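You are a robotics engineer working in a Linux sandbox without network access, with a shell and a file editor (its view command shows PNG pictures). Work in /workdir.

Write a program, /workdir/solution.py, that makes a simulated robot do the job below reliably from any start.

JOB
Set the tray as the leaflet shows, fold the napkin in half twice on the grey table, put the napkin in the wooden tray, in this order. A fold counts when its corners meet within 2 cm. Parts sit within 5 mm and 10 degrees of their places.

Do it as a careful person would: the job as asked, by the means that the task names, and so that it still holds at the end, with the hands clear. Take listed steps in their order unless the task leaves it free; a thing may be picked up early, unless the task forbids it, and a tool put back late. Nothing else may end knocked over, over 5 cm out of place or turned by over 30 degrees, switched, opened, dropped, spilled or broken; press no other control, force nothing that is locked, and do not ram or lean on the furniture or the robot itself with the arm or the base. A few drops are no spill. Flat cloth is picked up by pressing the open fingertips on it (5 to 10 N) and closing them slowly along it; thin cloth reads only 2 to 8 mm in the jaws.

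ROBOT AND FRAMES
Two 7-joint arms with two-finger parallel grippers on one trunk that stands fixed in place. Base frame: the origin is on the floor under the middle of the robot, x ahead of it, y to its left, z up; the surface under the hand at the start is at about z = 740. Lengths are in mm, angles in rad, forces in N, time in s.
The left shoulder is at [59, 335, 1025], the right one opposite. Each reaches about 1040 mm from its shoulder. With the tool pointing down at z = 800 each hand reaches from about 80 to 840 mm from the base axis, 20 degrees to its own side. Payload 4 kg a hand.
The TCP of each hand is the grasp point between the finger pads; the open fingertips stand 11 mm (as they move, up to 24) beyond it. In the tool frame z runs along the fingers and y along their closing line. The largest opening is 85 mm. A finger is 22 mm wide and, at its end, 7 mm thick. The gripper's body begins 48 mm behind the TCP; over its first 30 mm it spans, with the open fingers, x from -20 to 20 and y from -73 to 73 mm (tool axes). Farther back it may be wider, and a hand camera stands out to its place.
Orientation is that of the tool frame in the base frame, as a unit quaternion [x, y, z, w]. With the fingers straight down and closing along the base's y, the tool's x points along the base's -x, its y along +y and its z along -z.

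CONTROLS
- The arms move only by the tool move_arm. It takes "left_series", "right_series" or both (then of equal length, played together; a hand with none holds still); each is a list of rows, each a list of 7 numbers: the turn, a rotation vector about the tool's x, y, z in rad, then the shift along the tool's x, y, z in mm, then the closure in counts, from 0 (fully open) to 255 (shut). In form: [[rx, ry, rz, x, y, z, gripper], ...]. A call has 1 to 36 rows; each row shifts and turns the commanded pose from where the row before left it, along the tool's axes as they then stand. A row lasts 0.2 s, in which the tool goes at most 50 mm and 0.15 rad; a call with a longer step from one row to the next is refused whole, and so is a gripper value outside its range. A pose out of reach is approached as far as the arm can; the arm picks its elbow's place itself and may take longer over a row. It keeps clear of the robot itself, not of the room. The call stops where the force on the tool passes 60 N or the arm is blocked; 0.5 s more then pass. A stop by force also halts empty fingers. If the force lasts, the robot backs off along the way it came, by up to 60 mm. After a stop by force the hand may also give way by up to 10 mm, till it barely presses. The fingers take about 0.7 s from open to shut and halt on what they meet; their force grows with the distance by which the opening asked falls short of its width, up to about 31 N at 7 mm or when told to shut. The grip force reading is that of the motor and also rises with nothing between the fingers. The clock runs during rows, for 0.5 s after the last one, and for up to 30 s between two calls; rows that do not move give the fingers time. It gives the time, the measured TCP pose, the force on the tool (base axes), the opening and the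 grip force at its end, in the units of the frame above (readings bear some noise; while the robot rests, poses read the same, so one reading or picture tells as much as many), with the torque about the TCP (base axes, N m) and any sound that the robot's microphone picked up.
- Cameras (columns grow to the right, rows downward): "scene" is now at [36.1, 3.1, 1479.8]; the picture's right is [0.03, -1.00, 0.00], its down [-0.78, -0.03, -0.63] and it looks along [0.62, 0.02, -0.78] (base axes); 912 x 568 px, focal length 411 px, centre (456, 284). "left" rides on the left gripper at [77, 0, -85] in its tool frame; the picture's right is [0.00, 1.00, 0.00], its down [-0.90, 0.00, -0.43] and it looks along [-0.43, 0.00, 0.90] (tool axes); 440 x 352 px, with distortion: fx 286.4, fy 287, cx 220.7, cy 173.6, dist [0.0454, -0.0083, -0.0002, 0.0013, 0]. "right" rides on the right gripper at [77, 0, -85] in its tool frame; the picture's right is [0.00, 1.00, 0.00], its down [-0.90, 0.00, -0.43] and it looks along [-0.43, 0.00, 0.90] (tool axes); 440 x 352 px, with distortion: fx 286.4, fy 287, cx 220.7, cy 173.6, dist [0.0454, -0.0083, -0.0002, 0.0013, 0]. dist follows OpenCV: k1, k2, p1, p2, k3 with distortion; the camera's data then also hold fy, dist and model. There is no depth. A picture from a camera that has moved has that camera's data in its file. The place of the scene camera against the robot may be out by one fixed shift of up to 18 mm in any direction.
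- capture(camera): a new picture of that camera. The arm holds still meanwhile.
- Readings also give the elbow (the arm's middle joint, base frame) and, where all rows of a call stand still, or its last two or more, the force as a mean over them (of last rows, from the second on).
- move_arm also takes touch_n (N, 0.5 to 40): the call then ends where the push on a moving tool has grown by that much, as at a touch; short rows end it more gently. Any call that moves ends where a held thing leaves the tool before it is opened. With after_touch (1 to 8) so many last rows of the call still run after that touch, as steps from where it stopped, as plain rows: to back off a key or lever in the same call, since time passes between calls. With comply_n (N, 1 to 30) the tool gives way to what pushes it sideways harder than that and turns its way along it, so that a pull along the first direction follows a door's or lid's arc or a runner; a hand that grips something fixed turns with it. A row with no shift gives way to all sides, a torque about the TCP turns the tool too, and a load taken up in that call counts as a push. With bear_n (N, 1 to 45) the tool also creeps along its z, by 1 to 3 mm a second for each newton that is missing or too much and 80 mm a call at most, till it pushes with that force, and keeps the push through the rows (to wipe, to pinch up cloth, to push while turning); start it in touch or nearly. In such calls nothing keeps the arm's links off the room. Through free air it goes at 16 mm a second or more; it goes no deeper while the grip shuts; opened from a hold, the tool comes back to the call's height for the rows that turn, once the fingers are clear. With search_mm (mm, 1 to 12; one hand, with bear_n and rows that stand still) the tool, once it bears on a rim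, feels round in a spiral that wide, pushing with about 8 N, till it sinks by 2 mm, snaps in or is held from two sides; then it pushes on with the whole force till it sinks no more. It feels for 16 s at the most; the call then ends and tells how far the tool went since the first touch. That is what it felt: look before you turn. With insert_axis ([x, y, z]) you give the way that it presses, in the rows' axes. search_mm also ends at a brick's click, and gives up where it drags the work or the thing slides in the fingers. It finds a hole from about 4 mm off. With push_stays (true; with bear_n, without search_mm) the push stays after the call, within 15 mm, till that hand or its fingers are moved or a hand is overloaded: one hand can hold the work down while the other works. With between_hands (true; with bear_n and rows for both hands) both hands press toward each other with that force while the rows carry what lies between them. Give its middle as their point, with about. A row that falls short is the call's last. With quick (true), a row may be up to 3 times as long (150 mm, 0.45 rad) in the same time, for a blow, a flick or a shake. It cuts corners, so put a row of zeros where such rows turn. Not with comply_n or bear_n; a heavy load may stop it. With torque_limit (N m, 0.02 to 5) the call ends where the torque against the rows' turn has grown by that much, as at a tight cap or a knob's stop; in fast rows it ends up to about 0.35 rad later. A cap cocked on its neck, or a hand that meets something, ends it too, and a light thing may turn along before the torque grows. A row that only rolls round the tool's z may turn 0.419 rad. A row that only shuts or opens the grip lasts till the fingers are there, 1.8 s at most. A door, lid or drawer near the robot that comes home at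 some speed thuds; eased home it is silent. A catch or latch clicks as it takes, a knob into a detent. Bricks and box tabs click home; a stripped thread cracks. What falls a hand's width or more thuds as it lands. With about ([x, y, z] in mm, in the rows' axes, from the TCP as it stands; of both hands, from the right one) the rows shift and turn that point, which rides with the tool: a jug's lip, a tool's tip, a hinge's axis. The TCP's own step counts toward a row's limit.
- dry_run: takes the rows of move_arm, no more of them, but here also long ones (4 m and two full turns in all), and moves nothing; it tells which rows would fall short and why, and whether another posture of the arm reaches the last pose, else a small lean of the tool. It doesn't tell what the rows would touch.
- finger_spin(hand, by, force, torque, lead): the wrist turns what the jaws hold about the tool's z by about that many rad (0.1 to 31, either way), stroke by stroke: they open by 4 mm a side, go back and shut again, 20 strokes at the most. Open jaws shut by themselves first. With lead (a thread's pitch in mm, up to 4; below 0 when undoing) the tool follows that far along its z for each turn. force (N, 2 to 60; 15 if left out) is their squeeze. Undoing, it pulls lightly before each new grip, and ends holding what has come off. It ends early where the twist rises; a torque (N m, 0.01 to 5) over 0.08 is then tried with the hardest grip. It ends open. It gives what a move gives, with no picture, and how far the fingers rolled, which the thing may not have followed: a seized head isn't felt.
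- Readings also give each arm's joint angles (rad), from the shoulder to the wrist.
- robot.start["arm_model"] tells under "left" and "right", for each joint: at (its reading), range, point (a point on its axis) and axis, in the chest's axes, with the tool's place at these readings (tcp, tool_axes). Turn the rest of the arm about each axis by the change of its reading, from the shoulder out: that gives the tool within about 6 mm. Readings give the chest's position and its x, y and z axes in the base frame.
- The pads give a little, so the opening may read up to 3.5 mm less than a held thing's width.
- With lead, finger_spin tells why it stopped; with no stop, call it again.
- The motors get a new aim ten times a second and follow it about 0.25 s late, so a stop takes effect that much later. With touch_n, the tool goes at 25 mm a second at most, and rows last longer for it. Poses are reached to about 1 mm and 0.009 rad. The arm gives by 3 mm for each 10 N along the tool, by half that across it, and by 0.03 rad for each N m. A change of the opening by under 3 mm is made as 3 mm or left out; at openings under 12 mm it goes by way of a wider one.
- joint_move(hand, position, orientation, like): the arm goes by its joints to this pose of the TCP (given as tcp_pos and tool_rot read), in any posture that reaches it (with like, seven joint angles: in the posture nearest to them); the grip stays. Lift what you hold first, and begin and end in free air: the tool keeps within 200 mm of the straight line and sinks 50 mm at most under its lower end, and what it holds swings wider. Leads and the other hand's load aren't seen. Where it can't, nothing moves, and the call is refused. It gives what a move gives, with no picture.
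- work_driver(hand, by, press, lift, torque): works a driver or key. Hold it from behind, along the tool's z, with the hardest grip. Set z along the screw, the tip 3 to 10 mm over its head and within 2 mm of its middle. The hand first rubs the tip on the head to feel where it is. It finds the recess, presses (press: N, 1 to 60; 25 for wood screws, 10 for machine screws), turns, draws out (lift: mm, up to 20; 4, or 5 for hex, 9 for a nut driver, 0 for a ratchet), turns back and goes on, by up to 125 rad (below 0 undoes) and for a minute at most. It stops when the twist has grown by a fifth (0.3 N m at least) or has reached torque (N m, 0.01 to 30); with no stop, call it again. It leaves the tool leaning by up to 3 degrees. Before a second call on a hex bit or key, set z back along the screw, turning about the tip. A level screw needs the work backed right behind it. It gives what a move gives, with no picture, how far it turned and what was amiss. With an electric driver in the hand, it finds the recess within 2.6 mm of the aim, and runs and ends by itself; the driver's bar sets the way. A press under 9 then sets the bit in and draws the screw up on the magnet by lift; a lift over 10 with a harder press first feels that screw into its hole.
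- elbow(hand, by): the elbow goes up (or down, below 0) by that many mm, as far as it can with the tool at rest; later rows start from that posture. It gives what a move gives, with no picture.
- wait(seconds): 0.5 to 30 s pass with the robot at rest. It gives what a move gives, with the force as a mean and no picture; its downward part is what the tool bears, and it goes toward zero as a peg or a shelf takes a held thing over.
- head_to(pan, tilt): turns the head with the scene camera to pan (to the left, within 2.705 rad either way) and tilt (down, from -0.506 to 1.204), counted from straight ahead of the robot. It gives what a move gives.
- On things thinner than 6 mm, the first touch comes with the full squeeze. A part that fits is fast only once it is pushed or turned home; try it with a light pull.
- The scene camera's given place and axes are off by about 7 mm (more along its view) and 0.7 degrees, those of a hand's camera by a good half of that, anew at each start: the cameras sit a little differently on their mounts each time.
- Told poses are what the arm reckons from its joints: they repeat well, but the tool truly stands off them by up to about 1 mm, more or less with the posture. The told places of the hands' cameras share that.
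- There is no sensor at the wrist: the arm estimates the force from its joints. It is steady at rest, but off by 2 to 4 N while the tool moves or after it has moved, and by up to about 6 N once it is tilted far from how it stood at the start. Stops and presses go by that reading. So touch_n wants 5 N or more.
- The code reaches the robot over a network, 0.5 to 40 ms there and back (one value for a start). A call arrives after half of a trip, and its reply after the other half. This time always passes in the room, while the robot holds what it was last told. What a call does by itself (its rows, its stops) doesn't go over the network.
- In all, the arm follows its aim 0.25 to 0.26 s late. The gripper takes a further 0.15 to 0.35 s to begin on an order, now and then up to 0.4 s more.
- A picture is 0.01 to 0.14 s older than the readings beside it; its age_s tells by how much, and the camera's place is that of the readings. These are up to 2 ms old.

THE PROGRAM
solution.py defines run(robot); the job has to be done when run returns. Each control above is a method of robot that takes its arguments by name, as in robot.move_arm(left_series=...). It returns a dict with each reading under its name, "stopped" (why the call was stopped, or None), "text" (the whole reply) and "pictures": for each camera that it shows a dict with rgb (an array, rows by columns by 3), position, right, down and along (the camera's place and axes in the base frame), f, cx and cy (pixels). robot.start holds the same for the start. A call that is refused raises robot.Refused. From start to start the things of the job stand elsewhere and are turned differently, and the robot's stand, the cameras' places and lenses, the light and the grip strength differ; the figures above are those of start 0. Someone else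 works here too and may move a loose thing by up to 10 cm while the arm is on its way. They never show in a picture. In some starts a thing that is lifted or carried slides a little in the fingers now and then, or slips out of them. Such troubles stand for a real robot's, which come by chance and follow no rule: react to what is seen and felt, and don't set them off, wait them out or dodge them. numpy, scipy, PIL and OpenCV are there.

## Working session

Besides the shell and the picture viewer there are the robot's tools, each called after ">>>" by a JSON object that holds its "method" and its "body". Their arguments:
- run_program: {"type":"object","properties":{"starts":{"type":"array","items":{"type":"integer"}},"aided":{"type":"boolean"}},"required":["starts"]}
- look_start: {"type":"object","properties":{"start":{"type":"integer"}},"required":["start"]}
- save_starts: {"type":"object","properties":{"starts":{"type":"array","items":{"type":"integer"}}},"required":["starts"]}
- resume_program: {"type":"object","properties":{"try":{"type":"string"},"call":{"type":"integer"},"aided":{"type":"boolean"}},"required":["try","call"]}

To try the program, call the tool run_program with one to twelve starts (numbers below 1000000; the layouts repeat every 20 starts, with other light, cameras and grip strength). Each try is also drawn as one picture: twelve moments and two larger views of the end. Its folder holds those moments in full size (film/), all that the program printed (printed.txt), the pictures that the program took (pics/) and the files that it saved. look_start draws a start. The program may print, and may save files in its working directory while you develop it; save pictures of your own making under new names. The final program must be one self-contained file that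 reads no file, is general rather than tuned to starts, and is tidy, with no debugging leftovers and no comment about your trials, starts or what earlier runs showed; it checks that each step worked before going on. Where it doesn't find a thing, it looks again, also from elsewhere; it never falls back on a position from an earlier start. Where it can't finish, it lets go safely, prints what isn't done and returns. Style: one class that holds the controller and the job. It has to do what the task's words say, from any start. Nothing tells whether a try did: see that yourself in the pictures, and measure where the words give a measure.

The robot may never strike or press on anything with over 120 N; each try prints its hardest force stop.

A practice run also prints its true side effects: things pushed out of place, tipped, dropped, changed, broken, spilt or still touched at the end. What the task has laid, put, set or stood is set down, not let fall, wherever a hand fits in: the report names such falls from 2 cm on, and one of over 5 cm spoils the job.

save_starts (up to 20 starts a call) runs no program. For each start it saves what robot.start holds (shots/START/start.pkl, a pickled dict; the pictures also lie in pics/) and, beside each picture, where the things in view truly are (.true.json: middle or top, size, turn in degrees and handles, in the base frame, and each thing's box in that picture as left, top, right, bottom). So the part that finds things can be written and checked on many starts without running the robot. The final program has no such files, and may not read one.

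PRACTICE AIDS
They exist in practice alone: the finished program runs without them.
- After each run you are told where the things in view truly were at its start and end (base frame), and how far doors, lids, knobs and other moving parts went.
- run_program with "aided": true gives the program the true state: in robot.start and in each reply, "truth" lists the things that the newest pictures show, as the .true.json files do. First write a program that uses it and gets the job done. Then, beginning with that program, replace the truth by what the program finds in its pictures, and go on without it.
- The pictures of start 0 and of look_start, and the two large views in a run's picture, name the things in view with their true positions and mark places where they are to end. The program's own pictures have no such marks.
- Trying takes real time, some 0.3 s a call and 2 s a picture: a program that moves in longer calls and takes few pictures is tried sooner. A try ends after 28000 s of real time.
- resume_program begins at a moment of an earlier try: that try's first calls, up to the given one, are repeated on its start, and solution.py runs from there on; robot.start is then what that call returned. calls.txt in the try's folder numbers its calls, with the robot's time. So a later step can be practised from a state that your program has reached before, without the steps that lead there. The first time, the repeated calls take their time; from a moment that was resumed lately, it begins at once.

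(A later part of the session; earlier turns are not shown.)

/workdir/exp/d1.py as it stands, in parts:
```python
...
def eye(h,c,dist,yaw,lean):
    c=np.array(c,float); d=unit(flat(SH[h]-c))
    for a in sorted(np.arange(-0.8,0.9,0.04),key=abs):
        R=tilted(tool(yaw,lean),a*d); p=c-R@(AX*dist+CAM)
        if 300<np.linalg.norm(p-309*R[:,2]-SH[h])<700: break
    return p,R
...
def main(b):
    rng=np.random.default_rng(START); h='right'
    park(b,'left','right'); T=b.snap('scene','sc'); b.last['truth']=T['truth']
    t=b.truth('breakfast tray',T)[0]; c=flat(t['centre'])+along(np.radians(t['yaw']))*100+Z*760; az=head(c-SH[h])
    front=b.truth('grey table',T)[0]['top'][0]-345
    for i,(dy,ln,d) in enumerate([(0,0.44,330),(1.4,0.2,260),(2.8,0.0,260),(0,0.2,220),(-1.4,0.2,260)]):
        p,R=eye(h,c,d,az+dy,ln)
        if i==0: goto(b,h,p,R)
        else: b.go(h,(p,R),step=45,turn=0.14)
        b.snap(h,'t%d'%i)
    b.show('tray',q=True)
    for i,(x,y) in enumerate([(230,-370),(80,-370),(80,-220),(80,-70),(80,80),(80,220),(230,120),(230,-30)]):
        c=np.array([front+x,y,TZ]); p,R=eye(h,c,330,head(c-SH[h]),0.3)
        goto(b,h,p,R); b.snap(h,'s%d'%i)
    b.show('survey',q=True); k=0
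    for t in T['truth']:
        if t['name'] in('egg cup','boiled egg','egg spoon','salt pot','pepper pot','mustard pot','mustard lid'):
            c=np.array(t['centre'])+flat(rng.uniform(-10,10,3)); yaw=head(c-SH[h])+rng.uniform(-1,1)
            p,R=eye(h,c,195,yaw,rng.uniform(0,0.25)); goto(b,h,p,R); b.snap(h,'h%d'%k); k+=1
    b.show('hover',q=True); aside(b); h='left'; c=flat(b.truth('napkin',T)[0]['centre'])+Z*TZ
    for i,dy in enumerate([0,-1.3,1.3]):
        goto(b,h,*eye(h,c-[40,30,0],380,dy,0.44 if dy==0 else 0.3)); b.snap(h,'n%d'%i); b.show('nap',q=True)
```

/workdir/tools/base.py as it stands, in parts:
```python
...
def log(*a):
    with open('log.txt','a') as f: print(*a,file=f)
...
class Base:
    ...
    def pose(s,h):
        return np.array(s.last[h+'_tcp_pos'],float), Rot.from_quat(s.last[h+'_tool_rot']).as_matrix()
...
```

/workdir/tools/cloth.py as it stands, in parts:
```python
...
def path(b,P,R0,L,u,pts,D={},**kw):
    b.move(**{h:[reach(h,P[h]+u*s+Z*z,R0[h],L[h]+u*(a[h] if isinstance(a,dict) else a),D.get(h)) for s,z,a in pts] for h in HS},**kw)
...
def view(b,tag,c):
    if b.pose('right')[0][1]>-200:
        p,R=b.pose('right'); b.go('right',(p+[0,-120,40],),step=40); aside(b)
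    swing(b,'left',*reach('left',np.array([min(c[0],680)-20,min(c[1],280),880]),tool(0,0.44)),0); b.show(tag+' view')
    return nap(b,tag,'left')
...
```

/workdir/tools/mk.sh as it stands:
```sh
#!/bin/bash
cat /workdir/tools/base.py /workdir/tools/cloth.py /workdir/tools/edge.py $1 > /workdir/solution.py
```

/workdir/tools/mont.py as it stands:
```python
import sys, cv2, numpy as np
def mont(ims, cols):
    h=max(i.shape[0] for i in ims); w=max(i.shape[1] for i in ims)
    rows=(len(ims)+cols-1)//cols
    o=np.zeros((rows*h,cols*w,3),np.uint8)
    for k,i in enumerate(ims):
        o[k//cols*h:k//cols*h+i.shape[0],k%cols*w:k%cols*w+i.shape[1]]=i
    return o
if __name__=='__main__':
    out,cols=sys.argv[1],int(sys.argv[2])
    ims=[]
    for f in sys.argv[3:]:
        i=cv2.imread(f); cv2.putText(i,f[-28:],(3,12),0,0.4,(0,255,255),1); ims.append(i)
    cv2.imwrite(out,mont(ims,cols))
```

View /workdir/view/b.png

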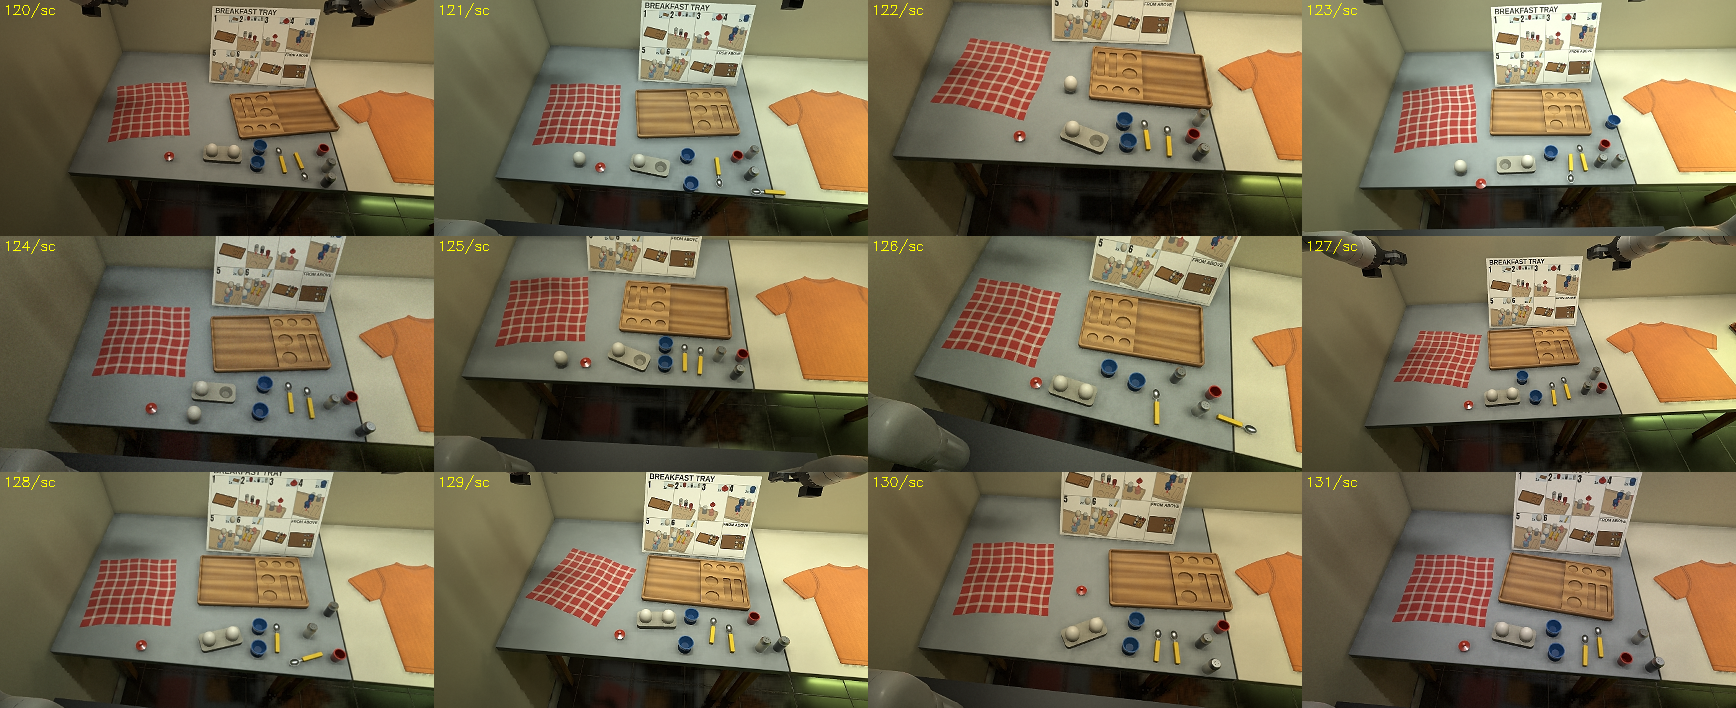

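View /workdir/view/a.png

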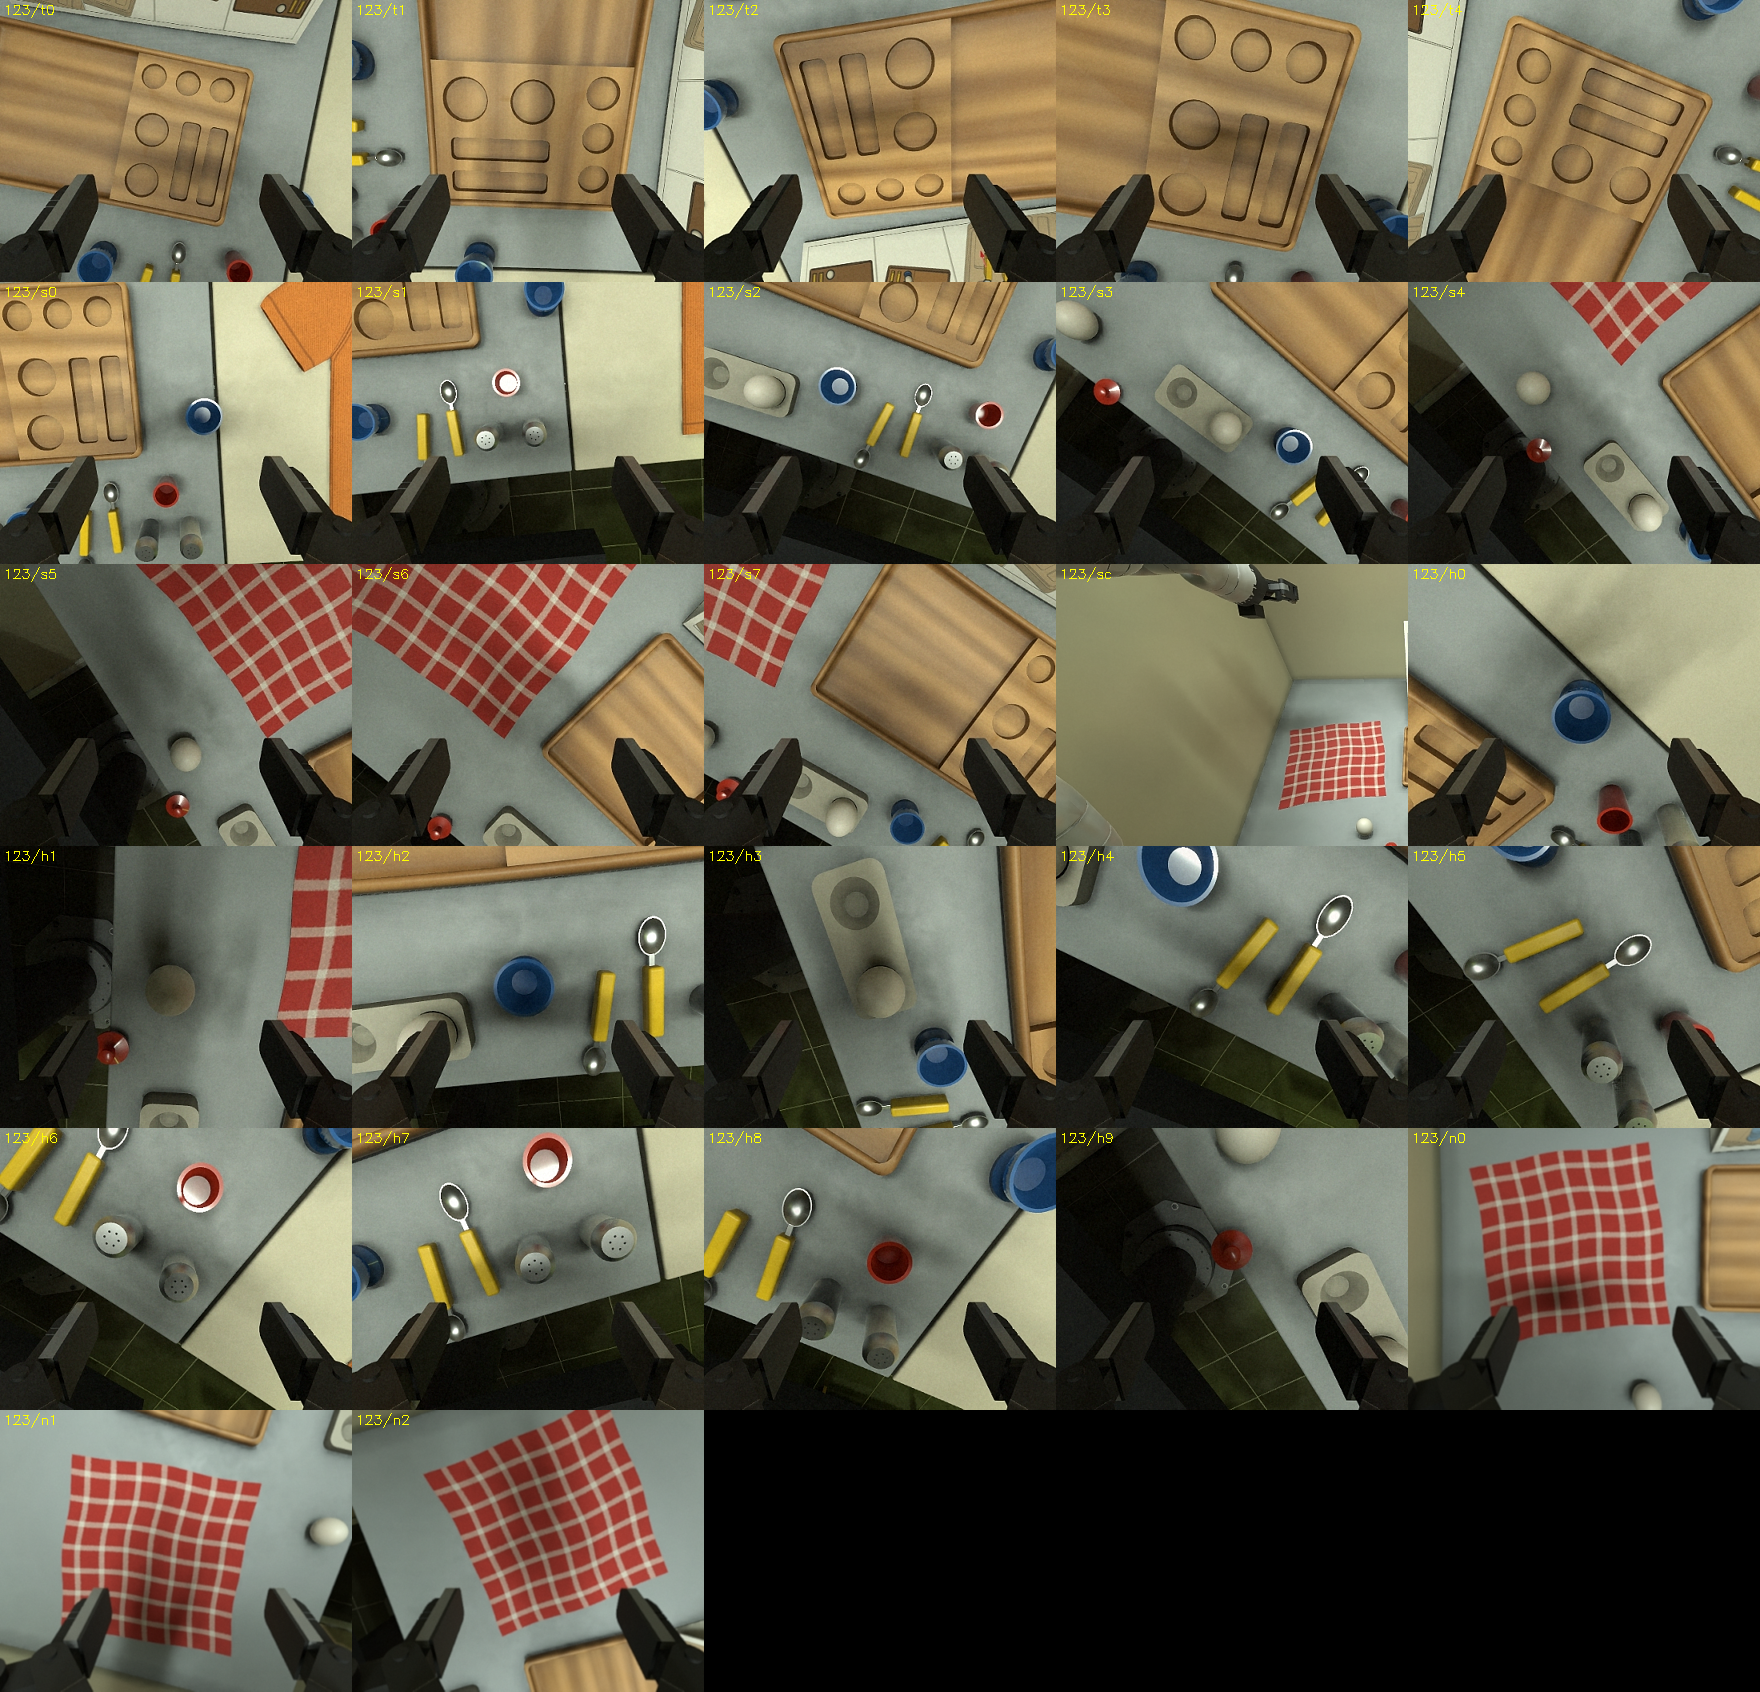

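```bash
cd /workdir; cat > tools/pat.py <<'E'
import numpy as np, cv2, pickle, glob
from scipy.spatial.transform import Rotation as Rot
from scipy.optimize import least_squares
from scipy.ndimage import map_coordinates
def load(d,n):
    k=pickle.load(open(f'{d}/{n}.pkl','rb')); return k['pic'],k['truth']
def project(pic,P,fix=np.zeros(6)):
    A=np.array([pic['right'],pic['down'],pic['along']]).T
    d=((P-np.array(pic['position']))@A-fix[:3])@Rot.from_rotvec(fix[3:]).as_matrix()
    x,y=d[...,0]/d[...,2],d[...,1]/d[...,2]
    if pic.get('dist') is not None:
        k1,k2,p1,p2,k3=pic['dist']; r2=x*x+y*y; k=1+k1*r2+k2*r2**2+k3*r2**3
        x,y=x*k+2*p1*x*y+p2*(r2+2*x*x), y*k+p1*(r2+2*y*y)+2*p2*x*y
    return np.stack([pic['f']*x+pic['cx']-.5,pic.get('fy',pic['f'])*y+pic['cy']-.5],-1)
def pattern(g):
    P=[];N=[]
    for x,y,r in g[:15].reshape(5,3):
        a=np.arange(24)*np.pi/12; n=np.c_[np.cos(a),np.sin(a)]; P.append([x,y]+r*n); N.append(n)
    for x,y,w,l in g[15:23].reshape(2,4):
        for s in(-1,1):
            t=np.linspace(-45,45,12); P.append(np.c_[t*0+x+s*w/2,y+t]); N.append(np.tile([s,0],(12,1)))
            t=np.linspace(-5,5,4); P.append(np.c_[x+t,t*0+y+s*l/2]); N.append(np.tile([0,s],(4,1)))
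    return np.vstack(P),np.vstack(N)
def world(P,pose,z):
    c,s=np.cos(pose[2]),np.sin(pose[2]); return np.stack([pose[0]+c*P[...,0]-s*P[...,1],pose[1]+s*P[...,0]+c*P[...,1],P[...,0]*0+z],-1)
def free(uv): 
    u,v=uv[...,0],uv[...,1]; return (u>3)&(u<436)&(v>3)&(v<348)&((v<212)|((u>128)&(u<322)))
g0=np.array([46,82,17.5,96,82,17.5,146,82,17.5,58,5,24.5,58,-70,24.5,114,-30,27,114,155,-30,27,114.])
out=[]
for d in sorted(glob.glob('runs/030_*')):
    V=[load(d,'t%d'%i)[0] for i in range(5)]; t=[t for t in load(d,'sc')[1] if t['name']=='breakfast tray'][0]
    G=[cv2.GaussianBlur(np.log(v['rgb'].astype(np.float32).sum(2)+20),(0,0),0.7) for v in V]
    tp=np.array([*t['centre'][:2],np.radians(t['yaw'])]); x=np.r_[tp,np.zeros(6),760,g0]
    for it,rng in enumerate([8,6,4,3,2,2]):
        P,N=pattern(x[10:]); s=np.arange(-rng,rng+.01,.25); obs=[]
        for v,g in zip(V,G):
            uv=project(v,world(P[:,None]+N[:,None]*s[:,None],x[:3],x[9]),x[3:9]); I=map_coordinates(g,[uv[...,1],uv[...,0]],order=1)
            D=np.gradient(I,axis=1)*4; k=D.argmax(1); i=np.arange(len(k)); ok=free(uv).all(1)&(k>0)&(k<len(s)-1)&(D[i,k]>0.04)
            n=uv[:,-1]-uv[:,0]; tg=project(v,world(P+N@[[0,1],[-1,0]],x[:3],x[9]),x[3:9])-project(v,world(P,x[:3],x[9]),x[3:9]); n=tg@[[0,-1],[1,0]]; n/=np.linalg.norm(n,axis=1)[:,None]
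            obs.append((ok,uv[i,k][ok],n[ok],np.minimum(D[i,k][ok]/0.12,1)))
        def f(y):
            P,_=pattern(y[10:]); W=world(P,y[:3],y[9])
            r=[((project(v,W[ok],y[3:9])-q)*n).sum(1)*w for v,(ok,q,n,w) in zip(V,obs)]
            return np.concatenate(r+[(y[:3]-tp)*([3,3,300] if it>1 else 0.01),y[3:6]/8,y[6:9]/0.012,[(y[9]-760)/(10 if it>1 else .1)],(y[10:]-g0)/(5 if it>1 else .02)])
        R=least_squares(f,x,loss='soft_l1',f_scale=0.5,x_scale='jac'); x=R.x
    print(d[-3:],'rms%.2f'%np.sqrt(np.mean(R.fun**2)),len(R.fun),x[3:6].round(1),np.degrees(x[6:9]).round(2),x[9].round(1)); out.append(x[9:])
out=np.array(out); print(out.mean(0).round(1)); print(out.std(0).round(1))
E
python3 tools/pat.py
```

```text
120 rms0.34 906 [ 2.6 -1.6  8. ] [-0.22  0.16  0.11] 756.7
121 rms0.28 924 [3.2 3.2 1.4] [-0.14 -0.37  0.78] 757.3
122 rms0.39 907 [-0.5  0.1  4.4] [-0.04  0.05  0.68] 752.0
123 rms0.29 933 [-0.3  2.5  1.2] [ 0.02 -0.22  0.34] 755.1
124 rms0.30 929 [ 1.8 -0.7  1. ] [ 0.15 -0.38  0.16] 754.6
125 rms0.28 922 [2.4 3.4 0.1] [ 0.22 -0.07  0.06] 757.1
126 rms0.25 921 [-2.7 -0.6  1.6] [0.15 0.41 0.4 ] 756.7
127 rms0.33 913 [-0.1 -0.7  3.3] [ 0.17 -0.43 -0.21] 758.3
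128 rms0.31 914 [ 4.2 -3.3  4.8] [-0.21 -0.5   0.2 ] 754.6
129 rms0.31 925 [ 0.7 -0.8 -3.4] [ 0.14 -0.08  0.1 ] 754.9
130 rms0.28 887 [ 4.3 -0.3  2.3] [0.13 0.09 0.15] 755.9
131 rms0.27 917 [ 0.9  5.4 -2.4] [ 0.23  0.07 -0.05] 758.3
[756.   50.2  78.7  18.  100.3  78.6  18.  150.4  78.6  18.   62.2   2.4
  24.5  62.1 -71.7  24.5 118.2 -32.7  27.2 114.3 158.3 -32.7  27.  114.3]
[1.7 0.5 0.9 0.1 0.5 0.8 0.1 0.6 0.8 0.1 0.5 0.8 0.1 0.5 1.  0.1 0.5 0.9
 0.2 0.6 0.7 0.9 0.2 0.6]
```

```bash
cd /workdir; cat > tools/vis0.py <<'E'
import sys; sys.path.insert(0,'/workdir/tools')
exec(open('/workdir/tools/pat.py').read().split('g0=np')[0])
from mont import mont
g0=np.array([50,78.5,18,100,78.5,18,150,78.5,18,62,2.3,24.5,62,-71.8,24.5,118,-32.8,27,114,158,-32.8,27,114.])
def calib(d):
    V=[load(d,'t%d'%i)[0] for i in range(5)]; t=[t for t in load(d,'sc')[1] if t['name']=='breakfast tray'][0]
    G=[cv2.GaussianBlur(np.log(v['rgb'].astype(np.float32).sum(2)+20),(0,0),0.7) for v in V]
    tp=np.array([*t['centre'][:2],np.radians(t['yaw'])]); x=np.r_[tp,np.zeros(6)]; P,N=pattern(g0)
    for it,rng in enumerate([8,6,4,3,2,2]):
        s=np.arange(-rng,rng+.01,.25); obs=[]
        for v,g in zip(V,G):
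            uv=project(v,world(P[:,None]+N[:,None]*s[:,None],x[:3],756),x[3:9]); I=map_coordinates(g,[uv[...,1],uv[...,0]],order=1)
            D=np.gradient(I,axis=1)*4; k=D.argmax(1); i=np.arange(len(k)); ok=free(uv).all(1)&(k>0)&(k<len(s)-1)&(D[i,k]>0.04)
            tg=project(v,world(P+N@[[0,1],[-1,0]],x[:3],756),x[3:9])-project(v,world(P,x[:3],756),x[3:9]); n=tg@[[0,-1],[1,0]]; n/=np.linalg.norm(n,axis=1)[:,None]
            obs.append((ok,uv[i,k][ok],n[ok],np.minimum(D[i,k][ok]/0.12,1)))
        def f(y):
            W=world(P,y[:3],756)
            return np.concatenate([((project(v,W[ok],y[3:9])-q)*n).sum(1)*w for v,(ok,q,n,w) in zip(V,obs)]+[y[3:6]/8,y[6:9]/0.012])
        x=least_squares(f,x,loss='soft_l1',f_scale=0.5,x_scale='jac').x
    return x,tp
if __name__=='__main__':
    F={}
    for d in sorted(glob.glob('runs/030_*')):
        x,tp=calib(d); F[d]=x; print(d[-3:],(x[:2]-tp[:2]).round(1),np.degrees(x[2]-tp[2]).round(1),x[3:6].round(1),np.degrees(x[6:9]).round(2))
    pickle.dump(F,open('tools/fix030.pkl','wb'))
    ims=[]
    for name in('egg cup','boiled egg','salt pot','pepper pot','mustard pot','mustard lid'):
        c=[]
        for d in F:
            for f in glob.glob(d+'/[hst]?.pkl'):
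                if 'sc' in f: continue
                v,T=load(d,f[-6:-4])
                for t in T:
                    if t['name']!=name or (name=='boiled egg' and t['centre'][2]>770): continue
                    p=np.array(t['centre']); e=p-v['position']; uv=project(v,p,F[d][3:])
                    if free(uv+np.array([[-35,-35],[35,35],[-35,35],[35,-35]])).all(): c.append((np.hypot(*e[:2])/np.linalg.norm(e)**1.5,d,v,p))
        c.sort(key=lambda x:-x[0]); seen=set()
        for _,d,v,p in c:
            if d in seen or len(seen)>=3: continue
            seen.add(d); e=p-v['position']; u=np.array([-e[1],e[0],0]); u/=np.linalg.norm(u); w=np.cross(u,e); w/=np.linalg.norm(w)*np.sign(w[2])
            a,b=np.meshgrid(np.arange(-36,36,.25),np.arange(36,-36,-.25)); uv=project(v,p+a[...,None]*u+b[...,None]*w,F[d][3:]).astype(np.float32)
            im=cv2.remap(v['rgb'],uv[...,0],uv[...,1],cv2.INTER_CUBIC)[:,:,::-1].copy(); im=np.clip(im*(130/np.median(im)),0,255).astype(np.uint8)
            for k in range(-3,4): cv2.line(im,(144+40*k,0),(144+40*k,8),(0,255,255)); cv2.line(im,(0,144+40*k),(8,144+40*k),(0,255,255))
            cv2.putText(im,'el %.0f d%.0f'%(np.degrees(np.arctan2(-e[2],np.hypot(*e[:2]))),np.linalg.norm(e)),(12,280),0,.45,(0,255,255)); ims.append(im)
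    cv2.imwrite('view/a.png',mont(ims,6))
E
python3 tools/vis0.py
```

```text
120 [1.6 0.4] 0.0 [ 2.4 -2.1  9.6] [-0.31  0.18  0.01]
121 [2.6 0.4] -0.7 [3.3 2.5 2.1] [-0.21 -0.4   1.29]
122 [-2.2  1.4] -1.4 [-0.5  2.8  2.9] [0.32 0.03 1.61]
123 [-0.6 -0.3] -0.0 [-0.3  3.   0.6] [ 0.08 -0.23  0.33]
124 [ 0.4 -0.8] -1.2 [ 1.8  0.5 -1.8] [ 0.3  -0.38  0.76]
125 [-0.  -0.2] 0.5 [2.4 2.5 1.2] [ 0.1  -0.06 -0.36]
126 [0.8 0.7] 0.3 [-2.7 -1.2  2. ] [0.06 0.41 0.09]
127 [ 0.5 -0.4] -0.0 [-0.  -2.2  5.6] [-0.01 -0.45 -0.24]
128 [ 0.5 -0.2] -0.3 [ 4.2 -2.2  2. ] [-0.05 -0.5   0.39]
129 [0.9 0.3] -0.8 [ 0.8  0.  -4.8] [ 0.25 -0.1   0.54]
130 [-0.  -0.6] -0.7 [ 4.3 -0.2  4.9] [0.13 0.06 0.59]
131 [1.6 0.1] -0.4 [1.  3.8 0.8] [0.03 0.05 0.23]/workdir/tools/vis0.py:42: RuntimeWarning: divide by zero encountered in scalar divide
  im=cv2.remap(v['rgb'],uv[...,0],uv[...,1],cv2.INTER_CUBIC)[:,:,::-1].copy(); im=np.clip(im*(130/np.median(im)),0,255).astype(np.uint8)
/workdir/tools/vis0.py:42: RuntimeWarning: invalid value encountered in multiply
  im=cv2.remap(v['rgb'],uv[...,0],uv[...,1],cv2.INTER_CUBIC)[:,:,::-1].copy(); im=np.clip(im*(130/np.median(im)),0,255).astype(np.uint8)
/workdir/tools/vis0.py:42: RuntimeWarning: invalid value encountered in cast
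  im=cv2.remap(v['rgb'],uv[...,0],uv[...,1],cv2.INTER_CUBIC)[:,:,::-1].copy(); im=np.clip(im*(130/np.median(im)),0,255).astype(np.uint8)
```

View /workdir/view/a.png

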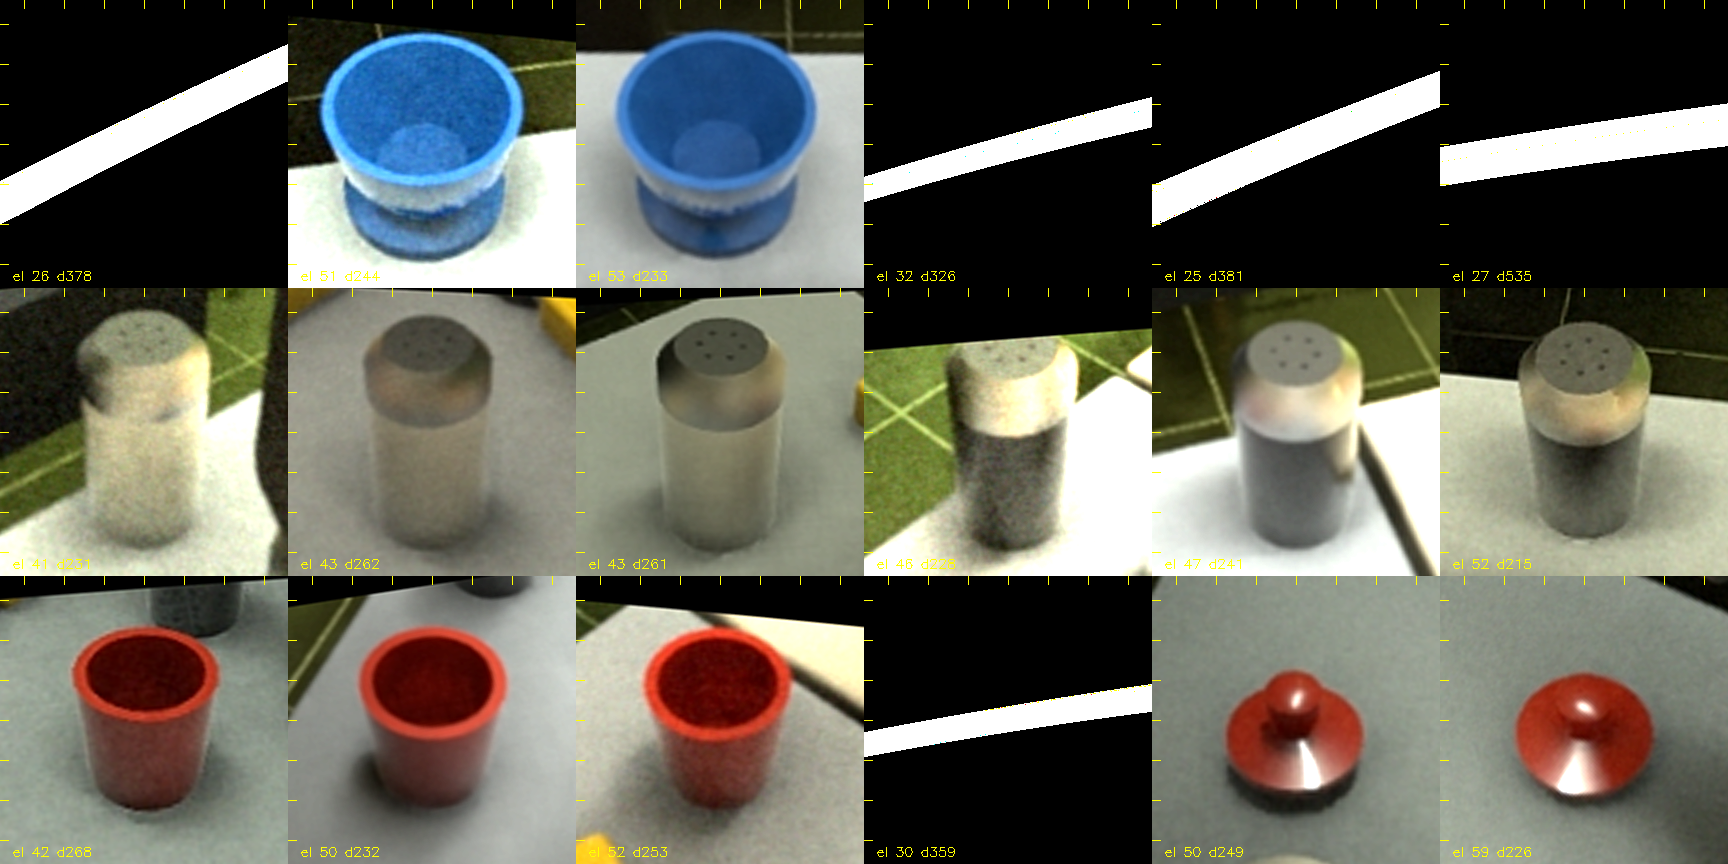

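```bash
cd /workdir; cat > /tmp/sp.py <<'E'
import sys; sys.path.insert(0,'/workdir/tools')
exec(open('/workdir/tools/pat.py').read().split('g0=np')[0])
from mont import mont
F=pickle.load(open('tools/fix030.pkl','rb')); ims=[]; eggs=[]
a,b=np.meshgrid(np.arange(-60,60,.25),np.arange(20,-20,-.25)); acc={z:[] for z in(742,745,748,751,754,756)}
for d in F:
    for f in glob.glob(d+'/[hs][0-9].pkl'):
        v,T=load(d,f[-6:-4])
        for t in T:
            if t['name'] not in('egg spoon','boiled egg'): continue
            p=np.array(t['centre']); e=p-v['position']; uv=project(v,p,F[d][3:])
            if e@v['along']<0.75*np.linalg.norm(e) or not free(uv+np.array([[-45,-45],[45,45],[-45,45],[45,-45]])).all(): continue
            if t['name']=='egg spoon':
                for z in acc:
                    uv=project(v,world(np.stack([a,b],-1),[p[0],p[1],np.radians(t['yaw']+90)],z),F[d][3:]).astype(np.float32)
                    acc[z].append(cv2.remap(v['rgb'],uv[...,0],uv[...,1],cv2.INTER_CUBIC))
            else: eggs.append((np.hypot(*e[:2])/np.linalg.norm(e),d,v,p))
for z in acc:
    im=np.clip(np.mean(acc[z],0)*1.4,0,255).astype(np.uint8)[:,:,::-1].copy(); cv2.putText(im,str(z),(3,150),0,.5,(0,255,255))
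    for k in range(13): cv2.line(im,(40*k,0),(40*k,8),(0,0,255)); cv2.line(im,(0,40*k),(8,40*k),(0,0,255))
    ims.append(im)
A=mont(ims,3); ims=[]; eggs.sort(key=lambda x:-x[0])
for _,d,v,p in eggs[:5]:
    e=p-v['position']; u=np.array([-e[1],e[0],0]); u/=np.linalg.norm(u); w=np.cross(u,e); w/=np.linalg.norm(w)*np.sign(w[2])
    a,b=np.meshgrid(np.arange(-36,36,.25),np.arange(36,-36,-.25)); uv=project(v,p+a[...,None]*u+b[...,None]*w,F[d][3:]).astype(np.float32)
    im=cv2.remap(v['rgb'],uv[...,0],uv[...,1],cv2.INTER_CUBIC)[:,:,::-1].copy(); im=np.clip(im*(110/np.median(im)),0,255).astype(np.uint8)
    for k in range(-3,4): cv2.line(im,(144+40*k,0),(144+40*k,8),(0,255,255)); cv2.line(im,(0,144+40*k),(8,144+40*k),(0,255,255))
    cv2.putText(im,'el %.0f d%.0f'%(np.degrees(np.arctan2(-e[2],np.hypot(*e[:2]))),np.linalg.norm(e)),(12,280),0,.45,(0,255,255)); ims.append(im)
cv2.imwrite('view/a.png',np.vstack([A,mont(ims,5)]))
E
python3 /tmp/sp.py
```

```text
(no output)
```

View /workdir/view/a.png

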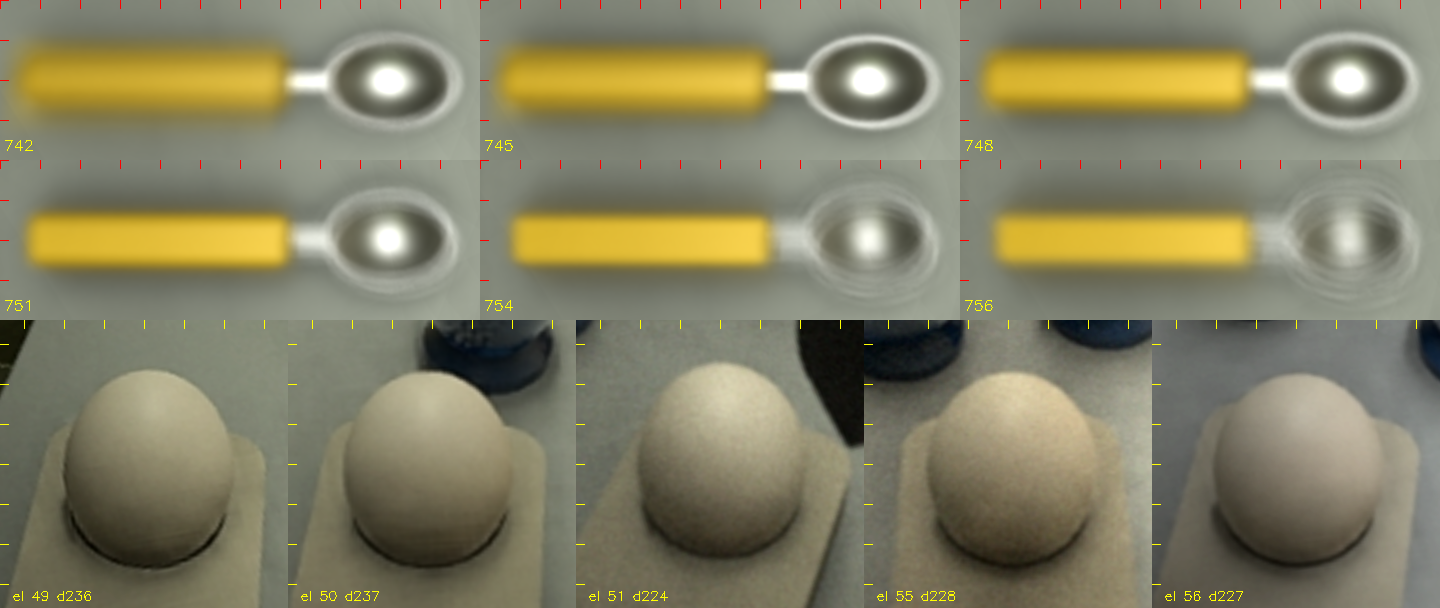

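```bash
mkdir -p /workdir/src; cd /workdir; cat > tools/det.py <<'E'
import numpy as np, cv2, pickle, glob, time
from types import SimpleNamespace as NS
from scipy.spatial.transform import Rotation
from scipy.ndimage import map_coordinates
TABLE=740.
def ring(x,y,rx,ry,h,n=20):
    a=np.arange(n)*2*np.pi/n
    return np.c_[x+rx*np.cos(a),y+ry*np.sin(a),np.full(n,h),np.arctan2(rx*np.sin(a),ry*np.cos(a))]
def box(x,y,l,w,h,step=7):
    rows=[]
    for s in(-1,1):
        rows+=[(x+t,y+s*w/2,h,s*np.pi/2) for t in np.linspace(3-l/2,l/2-3,max(2,round(l/step)))]
        rows+=[(x+s*l/2,y+t,h,(1-s)*np.pi/2) for t in np.linspace(3-w/2,w/2-3,max(2,round(w/step)))]
    return np.array(rows)
def circles(*c): return np.vstack([ring(0,0,r,r,h) for r,h in c]) if c else np.zeros((0,4))
SH={'cup':NS(rims=circles((24,36),(21,36)),body=[(24,36),(21,1)],hue='blue',spots=circles((18,36))),
 'mustard':NS(rims=circles((17.5,34),(14.5,34)),body=[(17.5,34),(15,0)],hue='red',spots=circles((12,34))),
 'lid':NS(rims=circles((17.5,8),(7,21)),body=[],hue='red',spots=circles((12,10))),
 'pot':NS(rims=circles((11.5,57)),body=[(11.5,57),(15.2,50),(15.2,44),(14.5,0)],hue='grey',spots=circles((7,57))),
 'egg':NS(rims=circles(),body=[(0,56),(7,54.5),(12.5,50),(17,44),(20,36),(21.5,26),(20.3,17),(17,10),(12,4)],hue='grey',spots=circles((12,40))),
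 'spoon':NS(rims=np.vstack([ring(37,0,15.5,11,6),box(-20.5,0,64,12,14)]),body=[],hue='yellow',spots=box(-20.5,0,54,4,16)),
}
def picture(raw,fix):
    A=np.array([raw['right'],raw['down'],raw['along']]).T
    return NS(rgb=raw['rgb'],position=np.array(raw['position'])+A@fix[:3],axes=A@Rotation.from_rotvec(fix[3:]).as_matrix(),f=np.array([raw['f'],raw.get('fy',raw['f'])]),c=np.array([raw['cx'],raw['cy']])-.5,dist=raw.get('dist') or [0]*5,hand=raw['rgb'].shape[1]<500)
def project(pic,P):
    d=(P-pic.position)@pic.axes; z=np.maximum(d[...,2],1); x,y=d[...,0]/z,d[...,1]/z
    k1,k2,p1,p2,k3=pic.dist; r2=np.minimum(x*x+y*y,2); k=1+r2*(k1+r2*(k2+r2*k3))
    u=pic.f[0]*(x*k+2*p1*x*y+p2*(r2+2*x*x))+pic.c[0]; v=pic.f[1]*(y*k+p1*(r2+2*y*y)+2*p2*x*y)+pic.c[1]
    h,w=pic.rgb.shape[:2]; ok=(u>2)&(u<w-3)&(v>2)&(v<h-3)
    if pic.hand: ok&=(v<208)|((u>132)&(u<308))
    return u,v,ok
def overhead(pic,lo,hi,grey):
    s=pic.f[0]*pic.axes[2,2]/(TABLE+20-pic.position[2]); s=max(s,0.6)
    x,y=np.meshgrid(np.arange(lo[0],hi[0],1/s),np.arange(lo[1],hi[1],1/s),indexing='ij')
    u,v,ok=project(pic,np.stack([x,y,np.full_like(x,TABLE)],-1))
    img=cv2.remap(pic.rgb,u.astype(np.float32),v.astype(np.float32),cv2.INTER_LINEAR).astype(np.float32)/grey
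    L=np.log(cv2.GaussianBlur(img,(0,0),SIG)+FLOOR)
    gx,gy=np.gradient(L,axis=(0,1)); a=(gx*gx-gy*gy).sum(2); b=(2*gx*gy).sum(2); m=(gx*gx+gy*gy).sum(2)
    n=cv2.GaussianBlur(m,(0,0),NB)+EPS**2
    e=(a+1j*b)/np.sqrt((m+1e-9)*(n+m*MM))*ok
    r,g,bl=np.moveaxis(L,2,0)
    hues={'blue':bl-r>0.35,'red':(r-g>0.4)&(g-bl<0.3),'yellow':(g-bl>0.45)&(r-g<0.4),'grey':(abs(r-g)<0.25)&(abs(g-bl)<0.4)}
    return NS(img=img,ok=ok,edge=e.astype(np.complex64),hues=hues,lo=np.array(lo[:2]),s=s,eye=pic.position)
SIG,FLOOR,EPS,NB,MM=0.8,12,0.03,3,0.5
def placed(view,rows,poses,z):
    k=(view.eye[2]-TABLE)/(view.eye[2]-z-rows[:,2]); eye=view.eye[0]+1j*view.eye[1]; turn=np.exp(1j*poses[:,2:3])
    at=poses[:,:1]+1j*poses[:,1:2]+turn*(rows[:,0]+1j*rows[:,1])
    return eye+(at-eye)*k,turn*np.exp(1j*rows[:,3])
def outline(view,sh,poses,z):
    at,n=placed(view,sh.rims,poses,z)
    if sh.body:
        r,h=np.array(sh.body,float).T; k=(view.eye[2]-TABLE)/(view.eye[2]-z-h); eye=view.eye[0]+1j*view.eye[1]
        off=poses[:,:1]+1j*poses[:,1:2]-eye; d=off/(abs(off)+1e-6); w=np.exp(1j*np.arange(20)*np.pi/10)
        i=(abs(off)[...,None]*k*w.real[:,None]+r*k).argmax(2); A=[eye+off*k[i]+d*w*r[i]*k[i]]; N=[d*w]
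        if sh is SH['pot'] or sh is SH['mustard']:
            t=np.linspace(0.15,0.85,5); kk=k[-2]+t*(k[-1]-k[-2]); rr=r[-2]*k[-2]+t*(r[-1]*k[-1]-r[-2]*k[-2])
            c=np.clip((r[-1]*k[-1]-r[-2]*k[-2])/(abs(off)*(k[-2]-k[-1])+1e-6),-1,1)
            for sg in(-1,1):
                w=d*(c+1j*sg*np.sqrt(1-c*c)); A.append(eye+off*kk+w*rr); N.append(w+0*kk)
        at,n=np.hstack([at]+A),np.hstack([n]+N)
    return at,n
def sample(view,layer,at,smooth=False):
    i,j=(at.real-view.lo[0])*view.s,(at.imag-view.lo[1])*view.s
    if smooth: return map_coordinates(layer,[i,j],order=1)
    i=np.rint(i).astype(int); j=np.rint(j).astype(int); h,w=layer.shape
    return layer[i.clip(0,h-1),j.clip(0,w-1)]*((i>=0)&(i<h)&(j>=0)&(j<w))
def match(views,sh,poses,z=TABLE,smooth=False):
    tot=np.zeros(len(poses)); hue=tot.copy(); seen=tot.copy()
    for v in views:
        k=np.flatnonzero(sample(v,v.ok,placed(v,sh.spots[:1],poses,z)[0][:,0]))
        at,n=outline(v,sh,poses[k],z); w=sample(v,v.ok,at).mean(1)
        tot[k]+=(sample(v,v.edge,at,smooth)*np.conj(n*n)).real.mean(1); seen[k]+=w
        hue[k]+=w*sample(v,v.hues[sh.hue],placed(v,sh.spots,poses[k],z)[0]).mean(1)
    return tot/(seen+0.3)*np.minimum(hue/(seen+1e-6)/0.5,1),seen
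def grid(*ax): return np.stack(np.meshgrid(*ax,indexing='ij'),-1).reshape(-1,len(ax))
def polish(views,sh,p,z,turns):
    for st in(1.5,.5,.15):
        t=np.arange(-3,4)*st; P=p+grid(t,t,t/45 if turns else [0]); s,_=match(views,sh,P,z,True); p=P[s.argmax()]
    return p,s.max()
def search(views,kind,lo,hi,n,z=TABLE):
    sh=SH[kind]; P=grid(np.arange(lo[0],hi[0],2.),np.arange(lo[1],hi[1],2.),[0.]); turns=kind=='spoon'
    if sh.hue!='grey':
        P=P[sum(sample(v,cv2.dilate(v.hues[sh.hue].astype(np.uint8),np.ones((3,3) if turns else (21,21))),placed(v,np.array([[0,0,sh.spots[0,2],0]]),P,z)[0][:,0]) for v in views)>0]
    if turns: P=(P[:,None]+grid([0],[0],np.arange(0,2*np.pi,0.07))).reshape(-1,3)
    s=np.concatenate([match(views,sh,P[i:i+20000],z)[0] for i in range(0,len(P),20000)]); out=[]
    for _ in range(n):
        p=P[s.argmax()]; out.append(polish(views,sh,p,z,turns)); s[np.hypot(*(P[:,:2]-p[:2]).T)<(25)]=-1
    return out
NAMES={'cup':['egg cup'],'mustard':['mustard pot'],'lid':['mustard lid'],'pot':['salt pot','pepper pot'],'egg':['boiled egg'],'spoon':['egg spoon']}
def load(d,n):
    k=pickle.load(open(f'{d}/{n}.pkl','rb')); return k['pic'],k['truth']
if __name__=='__main__':
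  F=pickle.load(open('tools/fix030.pkl','rb'))
  for d in F:
    t0=time.time(); T=load(d,'sc')[1]; front=[t for t in T if t['name']=='grey table'][0]['top'][0]-345
    pics=[picture(load(d,'s%d'%i)[0],F[d][3:]) for i in range(8)]; lo,hi=(front-60,-540),(front+400,400)
    V=[overhead(p,lo,hi,1) for p in pics]; px=np.vstack([v.img[int(70*v.s):int(200*v.s)][v.ok[int(70*v.s):int(200*v.s)]] for v in V])+1
    grey=np.median(px/px.mean(1,keepdims=True),0).astype(np.float32); V=[overhead(p,lo,hi,grey) for p in pics]; line=d[-3:]
    for kind,names in NAMES.items():
        tr=np.array([t['centre'][:2] for t in T if t['name'] in names]); R=search(V,kind,(front-5,-470),(front+330,330),len(tr)+2,TABLE+2*(kind=='egg'))
        e=[np.hypot(*(tr-p[:2]).T).min() for p,s in R]; good=[s for (p,s),x in zip(R,e) if x<8]; bad=[(s,p) for (p,s),x in zip(R,e) if x>=8]; s,p=max(bad,key=lambda x:x[0])
        near=min(T,key=lambda t:np.hypot(*(np.array(t.get('centre',[0,0])[:2])-p[:2])))
        line+=' %s %s%.2f/%.2f%s e%.1f'%(kind,'' if len(good)==len(tr) else 'MISS',min(good+[9]),s,near['name'].replace(' ','')[-3:],max([x for x in e if x<8]+[0]))
    print(line,'%.0fs'%(time.time()-t0))
E
python3 tools/det.py
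```

```text
Traceback (most recent call last):
  File "/workdir/tools/det.py", line 97, in <module>
    pics=[picture(load(d,'s%d'%i)[0],F[d][3:]) for i in range(8)]; lo,hi=(front-60,-540),(front+400,400)
          ~~~~~~~^^^^^^^^^^^^^^^^^^^^^^^^^^^^^
  File "/workdir/tools/det.py", line 25, in picture
    return NS(rgb=raw['rgb'],position=np.array(raw['position'])+A@fix[:3],axes=A@Rotation.from_rotvec(fix[3:]).as_matrix(),f=np.array([raw['f'],raw.get('fy',raw['f'])]),c=np.array([raw['cx'],raw['cy']])-.5,dist=raw.get('dist') or [0]*5,hand=raw['rgb'].shape[1]<500)
                                                                                                                                                                                                                   ^^^^^^^^^^^^^^^^^^^^^^^^
ValueError: The truth value of an array with more than one element is ambiguous. Use a.any() or a.all()
```

```bash
cd /workdir; sed -i "s/dist=raw.get('dist') or \[0\]\*5/dist=raw.get('dist',[0]*5)/" tools/det.py; python3 tools/det.py; python3 -c "
import pickle;k=pickle.load(open('runs/030_start123/sc.pkl','rb'))['pic'];print({a:b for a,b in k.items() if a!='rgb'})"
```

```text
120 cup 0.64/0.07cup e2.3 mustard 0.54/0.34kin e0.8 lid 0.51/0.31kin e2.5 pot 0.47/0.52egg e2.2 egg 0.55/0.48cup e2.2 spoon 0.64/0.55oon e2.4 8s
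121 cup 0.54/0.08cup e3.8 mustard 0.53/0.33kin e1.6 lid 0.49/0.27egg e2.2 pot 0.44/0.52egg e1.4 egg 0.55/0.38egg e3.4 spoon 0.60/0.55oon e1.9 7s
122 cup 0.57/0.20cup e4.9 mustard 0.51/0.35kin e1.0 lid 0.45/0.29kin e1.9 pot 0.36/0.47egg e3.1 egg 0.53/0.43cup e5.2 spoon 0.61/0.47oon e2.5 8s
123 cup 0.55/0.08cup e1.1 mustard 0.61/0.30kin e1.0 lid 0.38/0.26kin e0.6 pot 0.53/0.49egg e0.5 egg 0.64/0.48cup e0.9 spoon 0.68/0.53oon e1.5 8s
124 cup 0.58/0.08cup e1.8 mustard 0.60/0.34kin e0.9 lid 0.49/0.30pot e0.4 pot 0.43/0.51egg e0.7 egg 0.55/0.51cup e1.9 spoon 0.70/0.51oon e1.6 8s
125 cup 0.71/0.08cup e0.7 mustard 0.51/0.30lid e0.5 lid 0.61/0.25kin e0.8 pot 0.43/0.50egg e1.0 egg 0.60/0.64ray e1.3 spoon 0.73/0.52oon e1.0 10s
126 cup 0.64/0.05cup e0.6 mustard 0.57/0.32lid e0.5 lid 0.52/0.25lid e0.5 pot 0.55/0.52egg e0.8 egg 0.67/0.69ray e2.0 spoon 0.67/0.44oon e2.0 7s
127 cup 0.67/0.02cup e1.2 mustard 0.65/0.34kin e0.5 lid 0.55/0.29kin e1.2 pot 0.56/0.51egg e0.7 egg 0.60/0.56cup e1.1 spoon 0.71/0.54oon e1.7 6s
128 cup 0.63/0.02cup e1.2 mustard 0.62/0.32kin e1.0 lid 0.50/0.29kin e2.3 pot 0.51/0.48egg e1.3 egg 0.59/0.47cup e2.7 spoon 0.70/0.54oon e1.4 7s
129 cup 0.58/0.08cup e1.5 mustard 0.53/0.35kin e1.6 lid 0.53/0.29kin e1.7 pot 0.52/0.57egg e1.7 egg 0.60/0.47cup e2.7 spoon 0.60/0.55oon e1.8 8s
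130 cup 0.64/0.06cup e1.3 mustard 0.61/0.34kin e0.5 lid 0.49/0.28kin e0.7 pot 0.53/0.48egg e0.4 egg 0.59/0.65ray e0.2 spoon 0.61/0.46oon e1.0 7s
131 cup 0.59/0.08cup e1.5 mustard 0.61/0.34kin e1.0 lid 0.56/0.28kin e1.9 pot 0.41/0.51egg e1.4 egg 0.57/0.47cup e1.4 spoon 0.68/0.50oon e2.0 6s
{'position': array([ 2.73e+01, -7.00e-01,  1.47e+03]), 'right': array([-0.0082, -1.    ,  0.    ]), 'down': array([-0.8447,  0.0069, -0.5352]), 'along': array([ 0.5352, -0.0044, -0.8447]), 'f': 367.1, 'cx': 456.0, 'cy': 284.0, 'age_s': 0.044}
```

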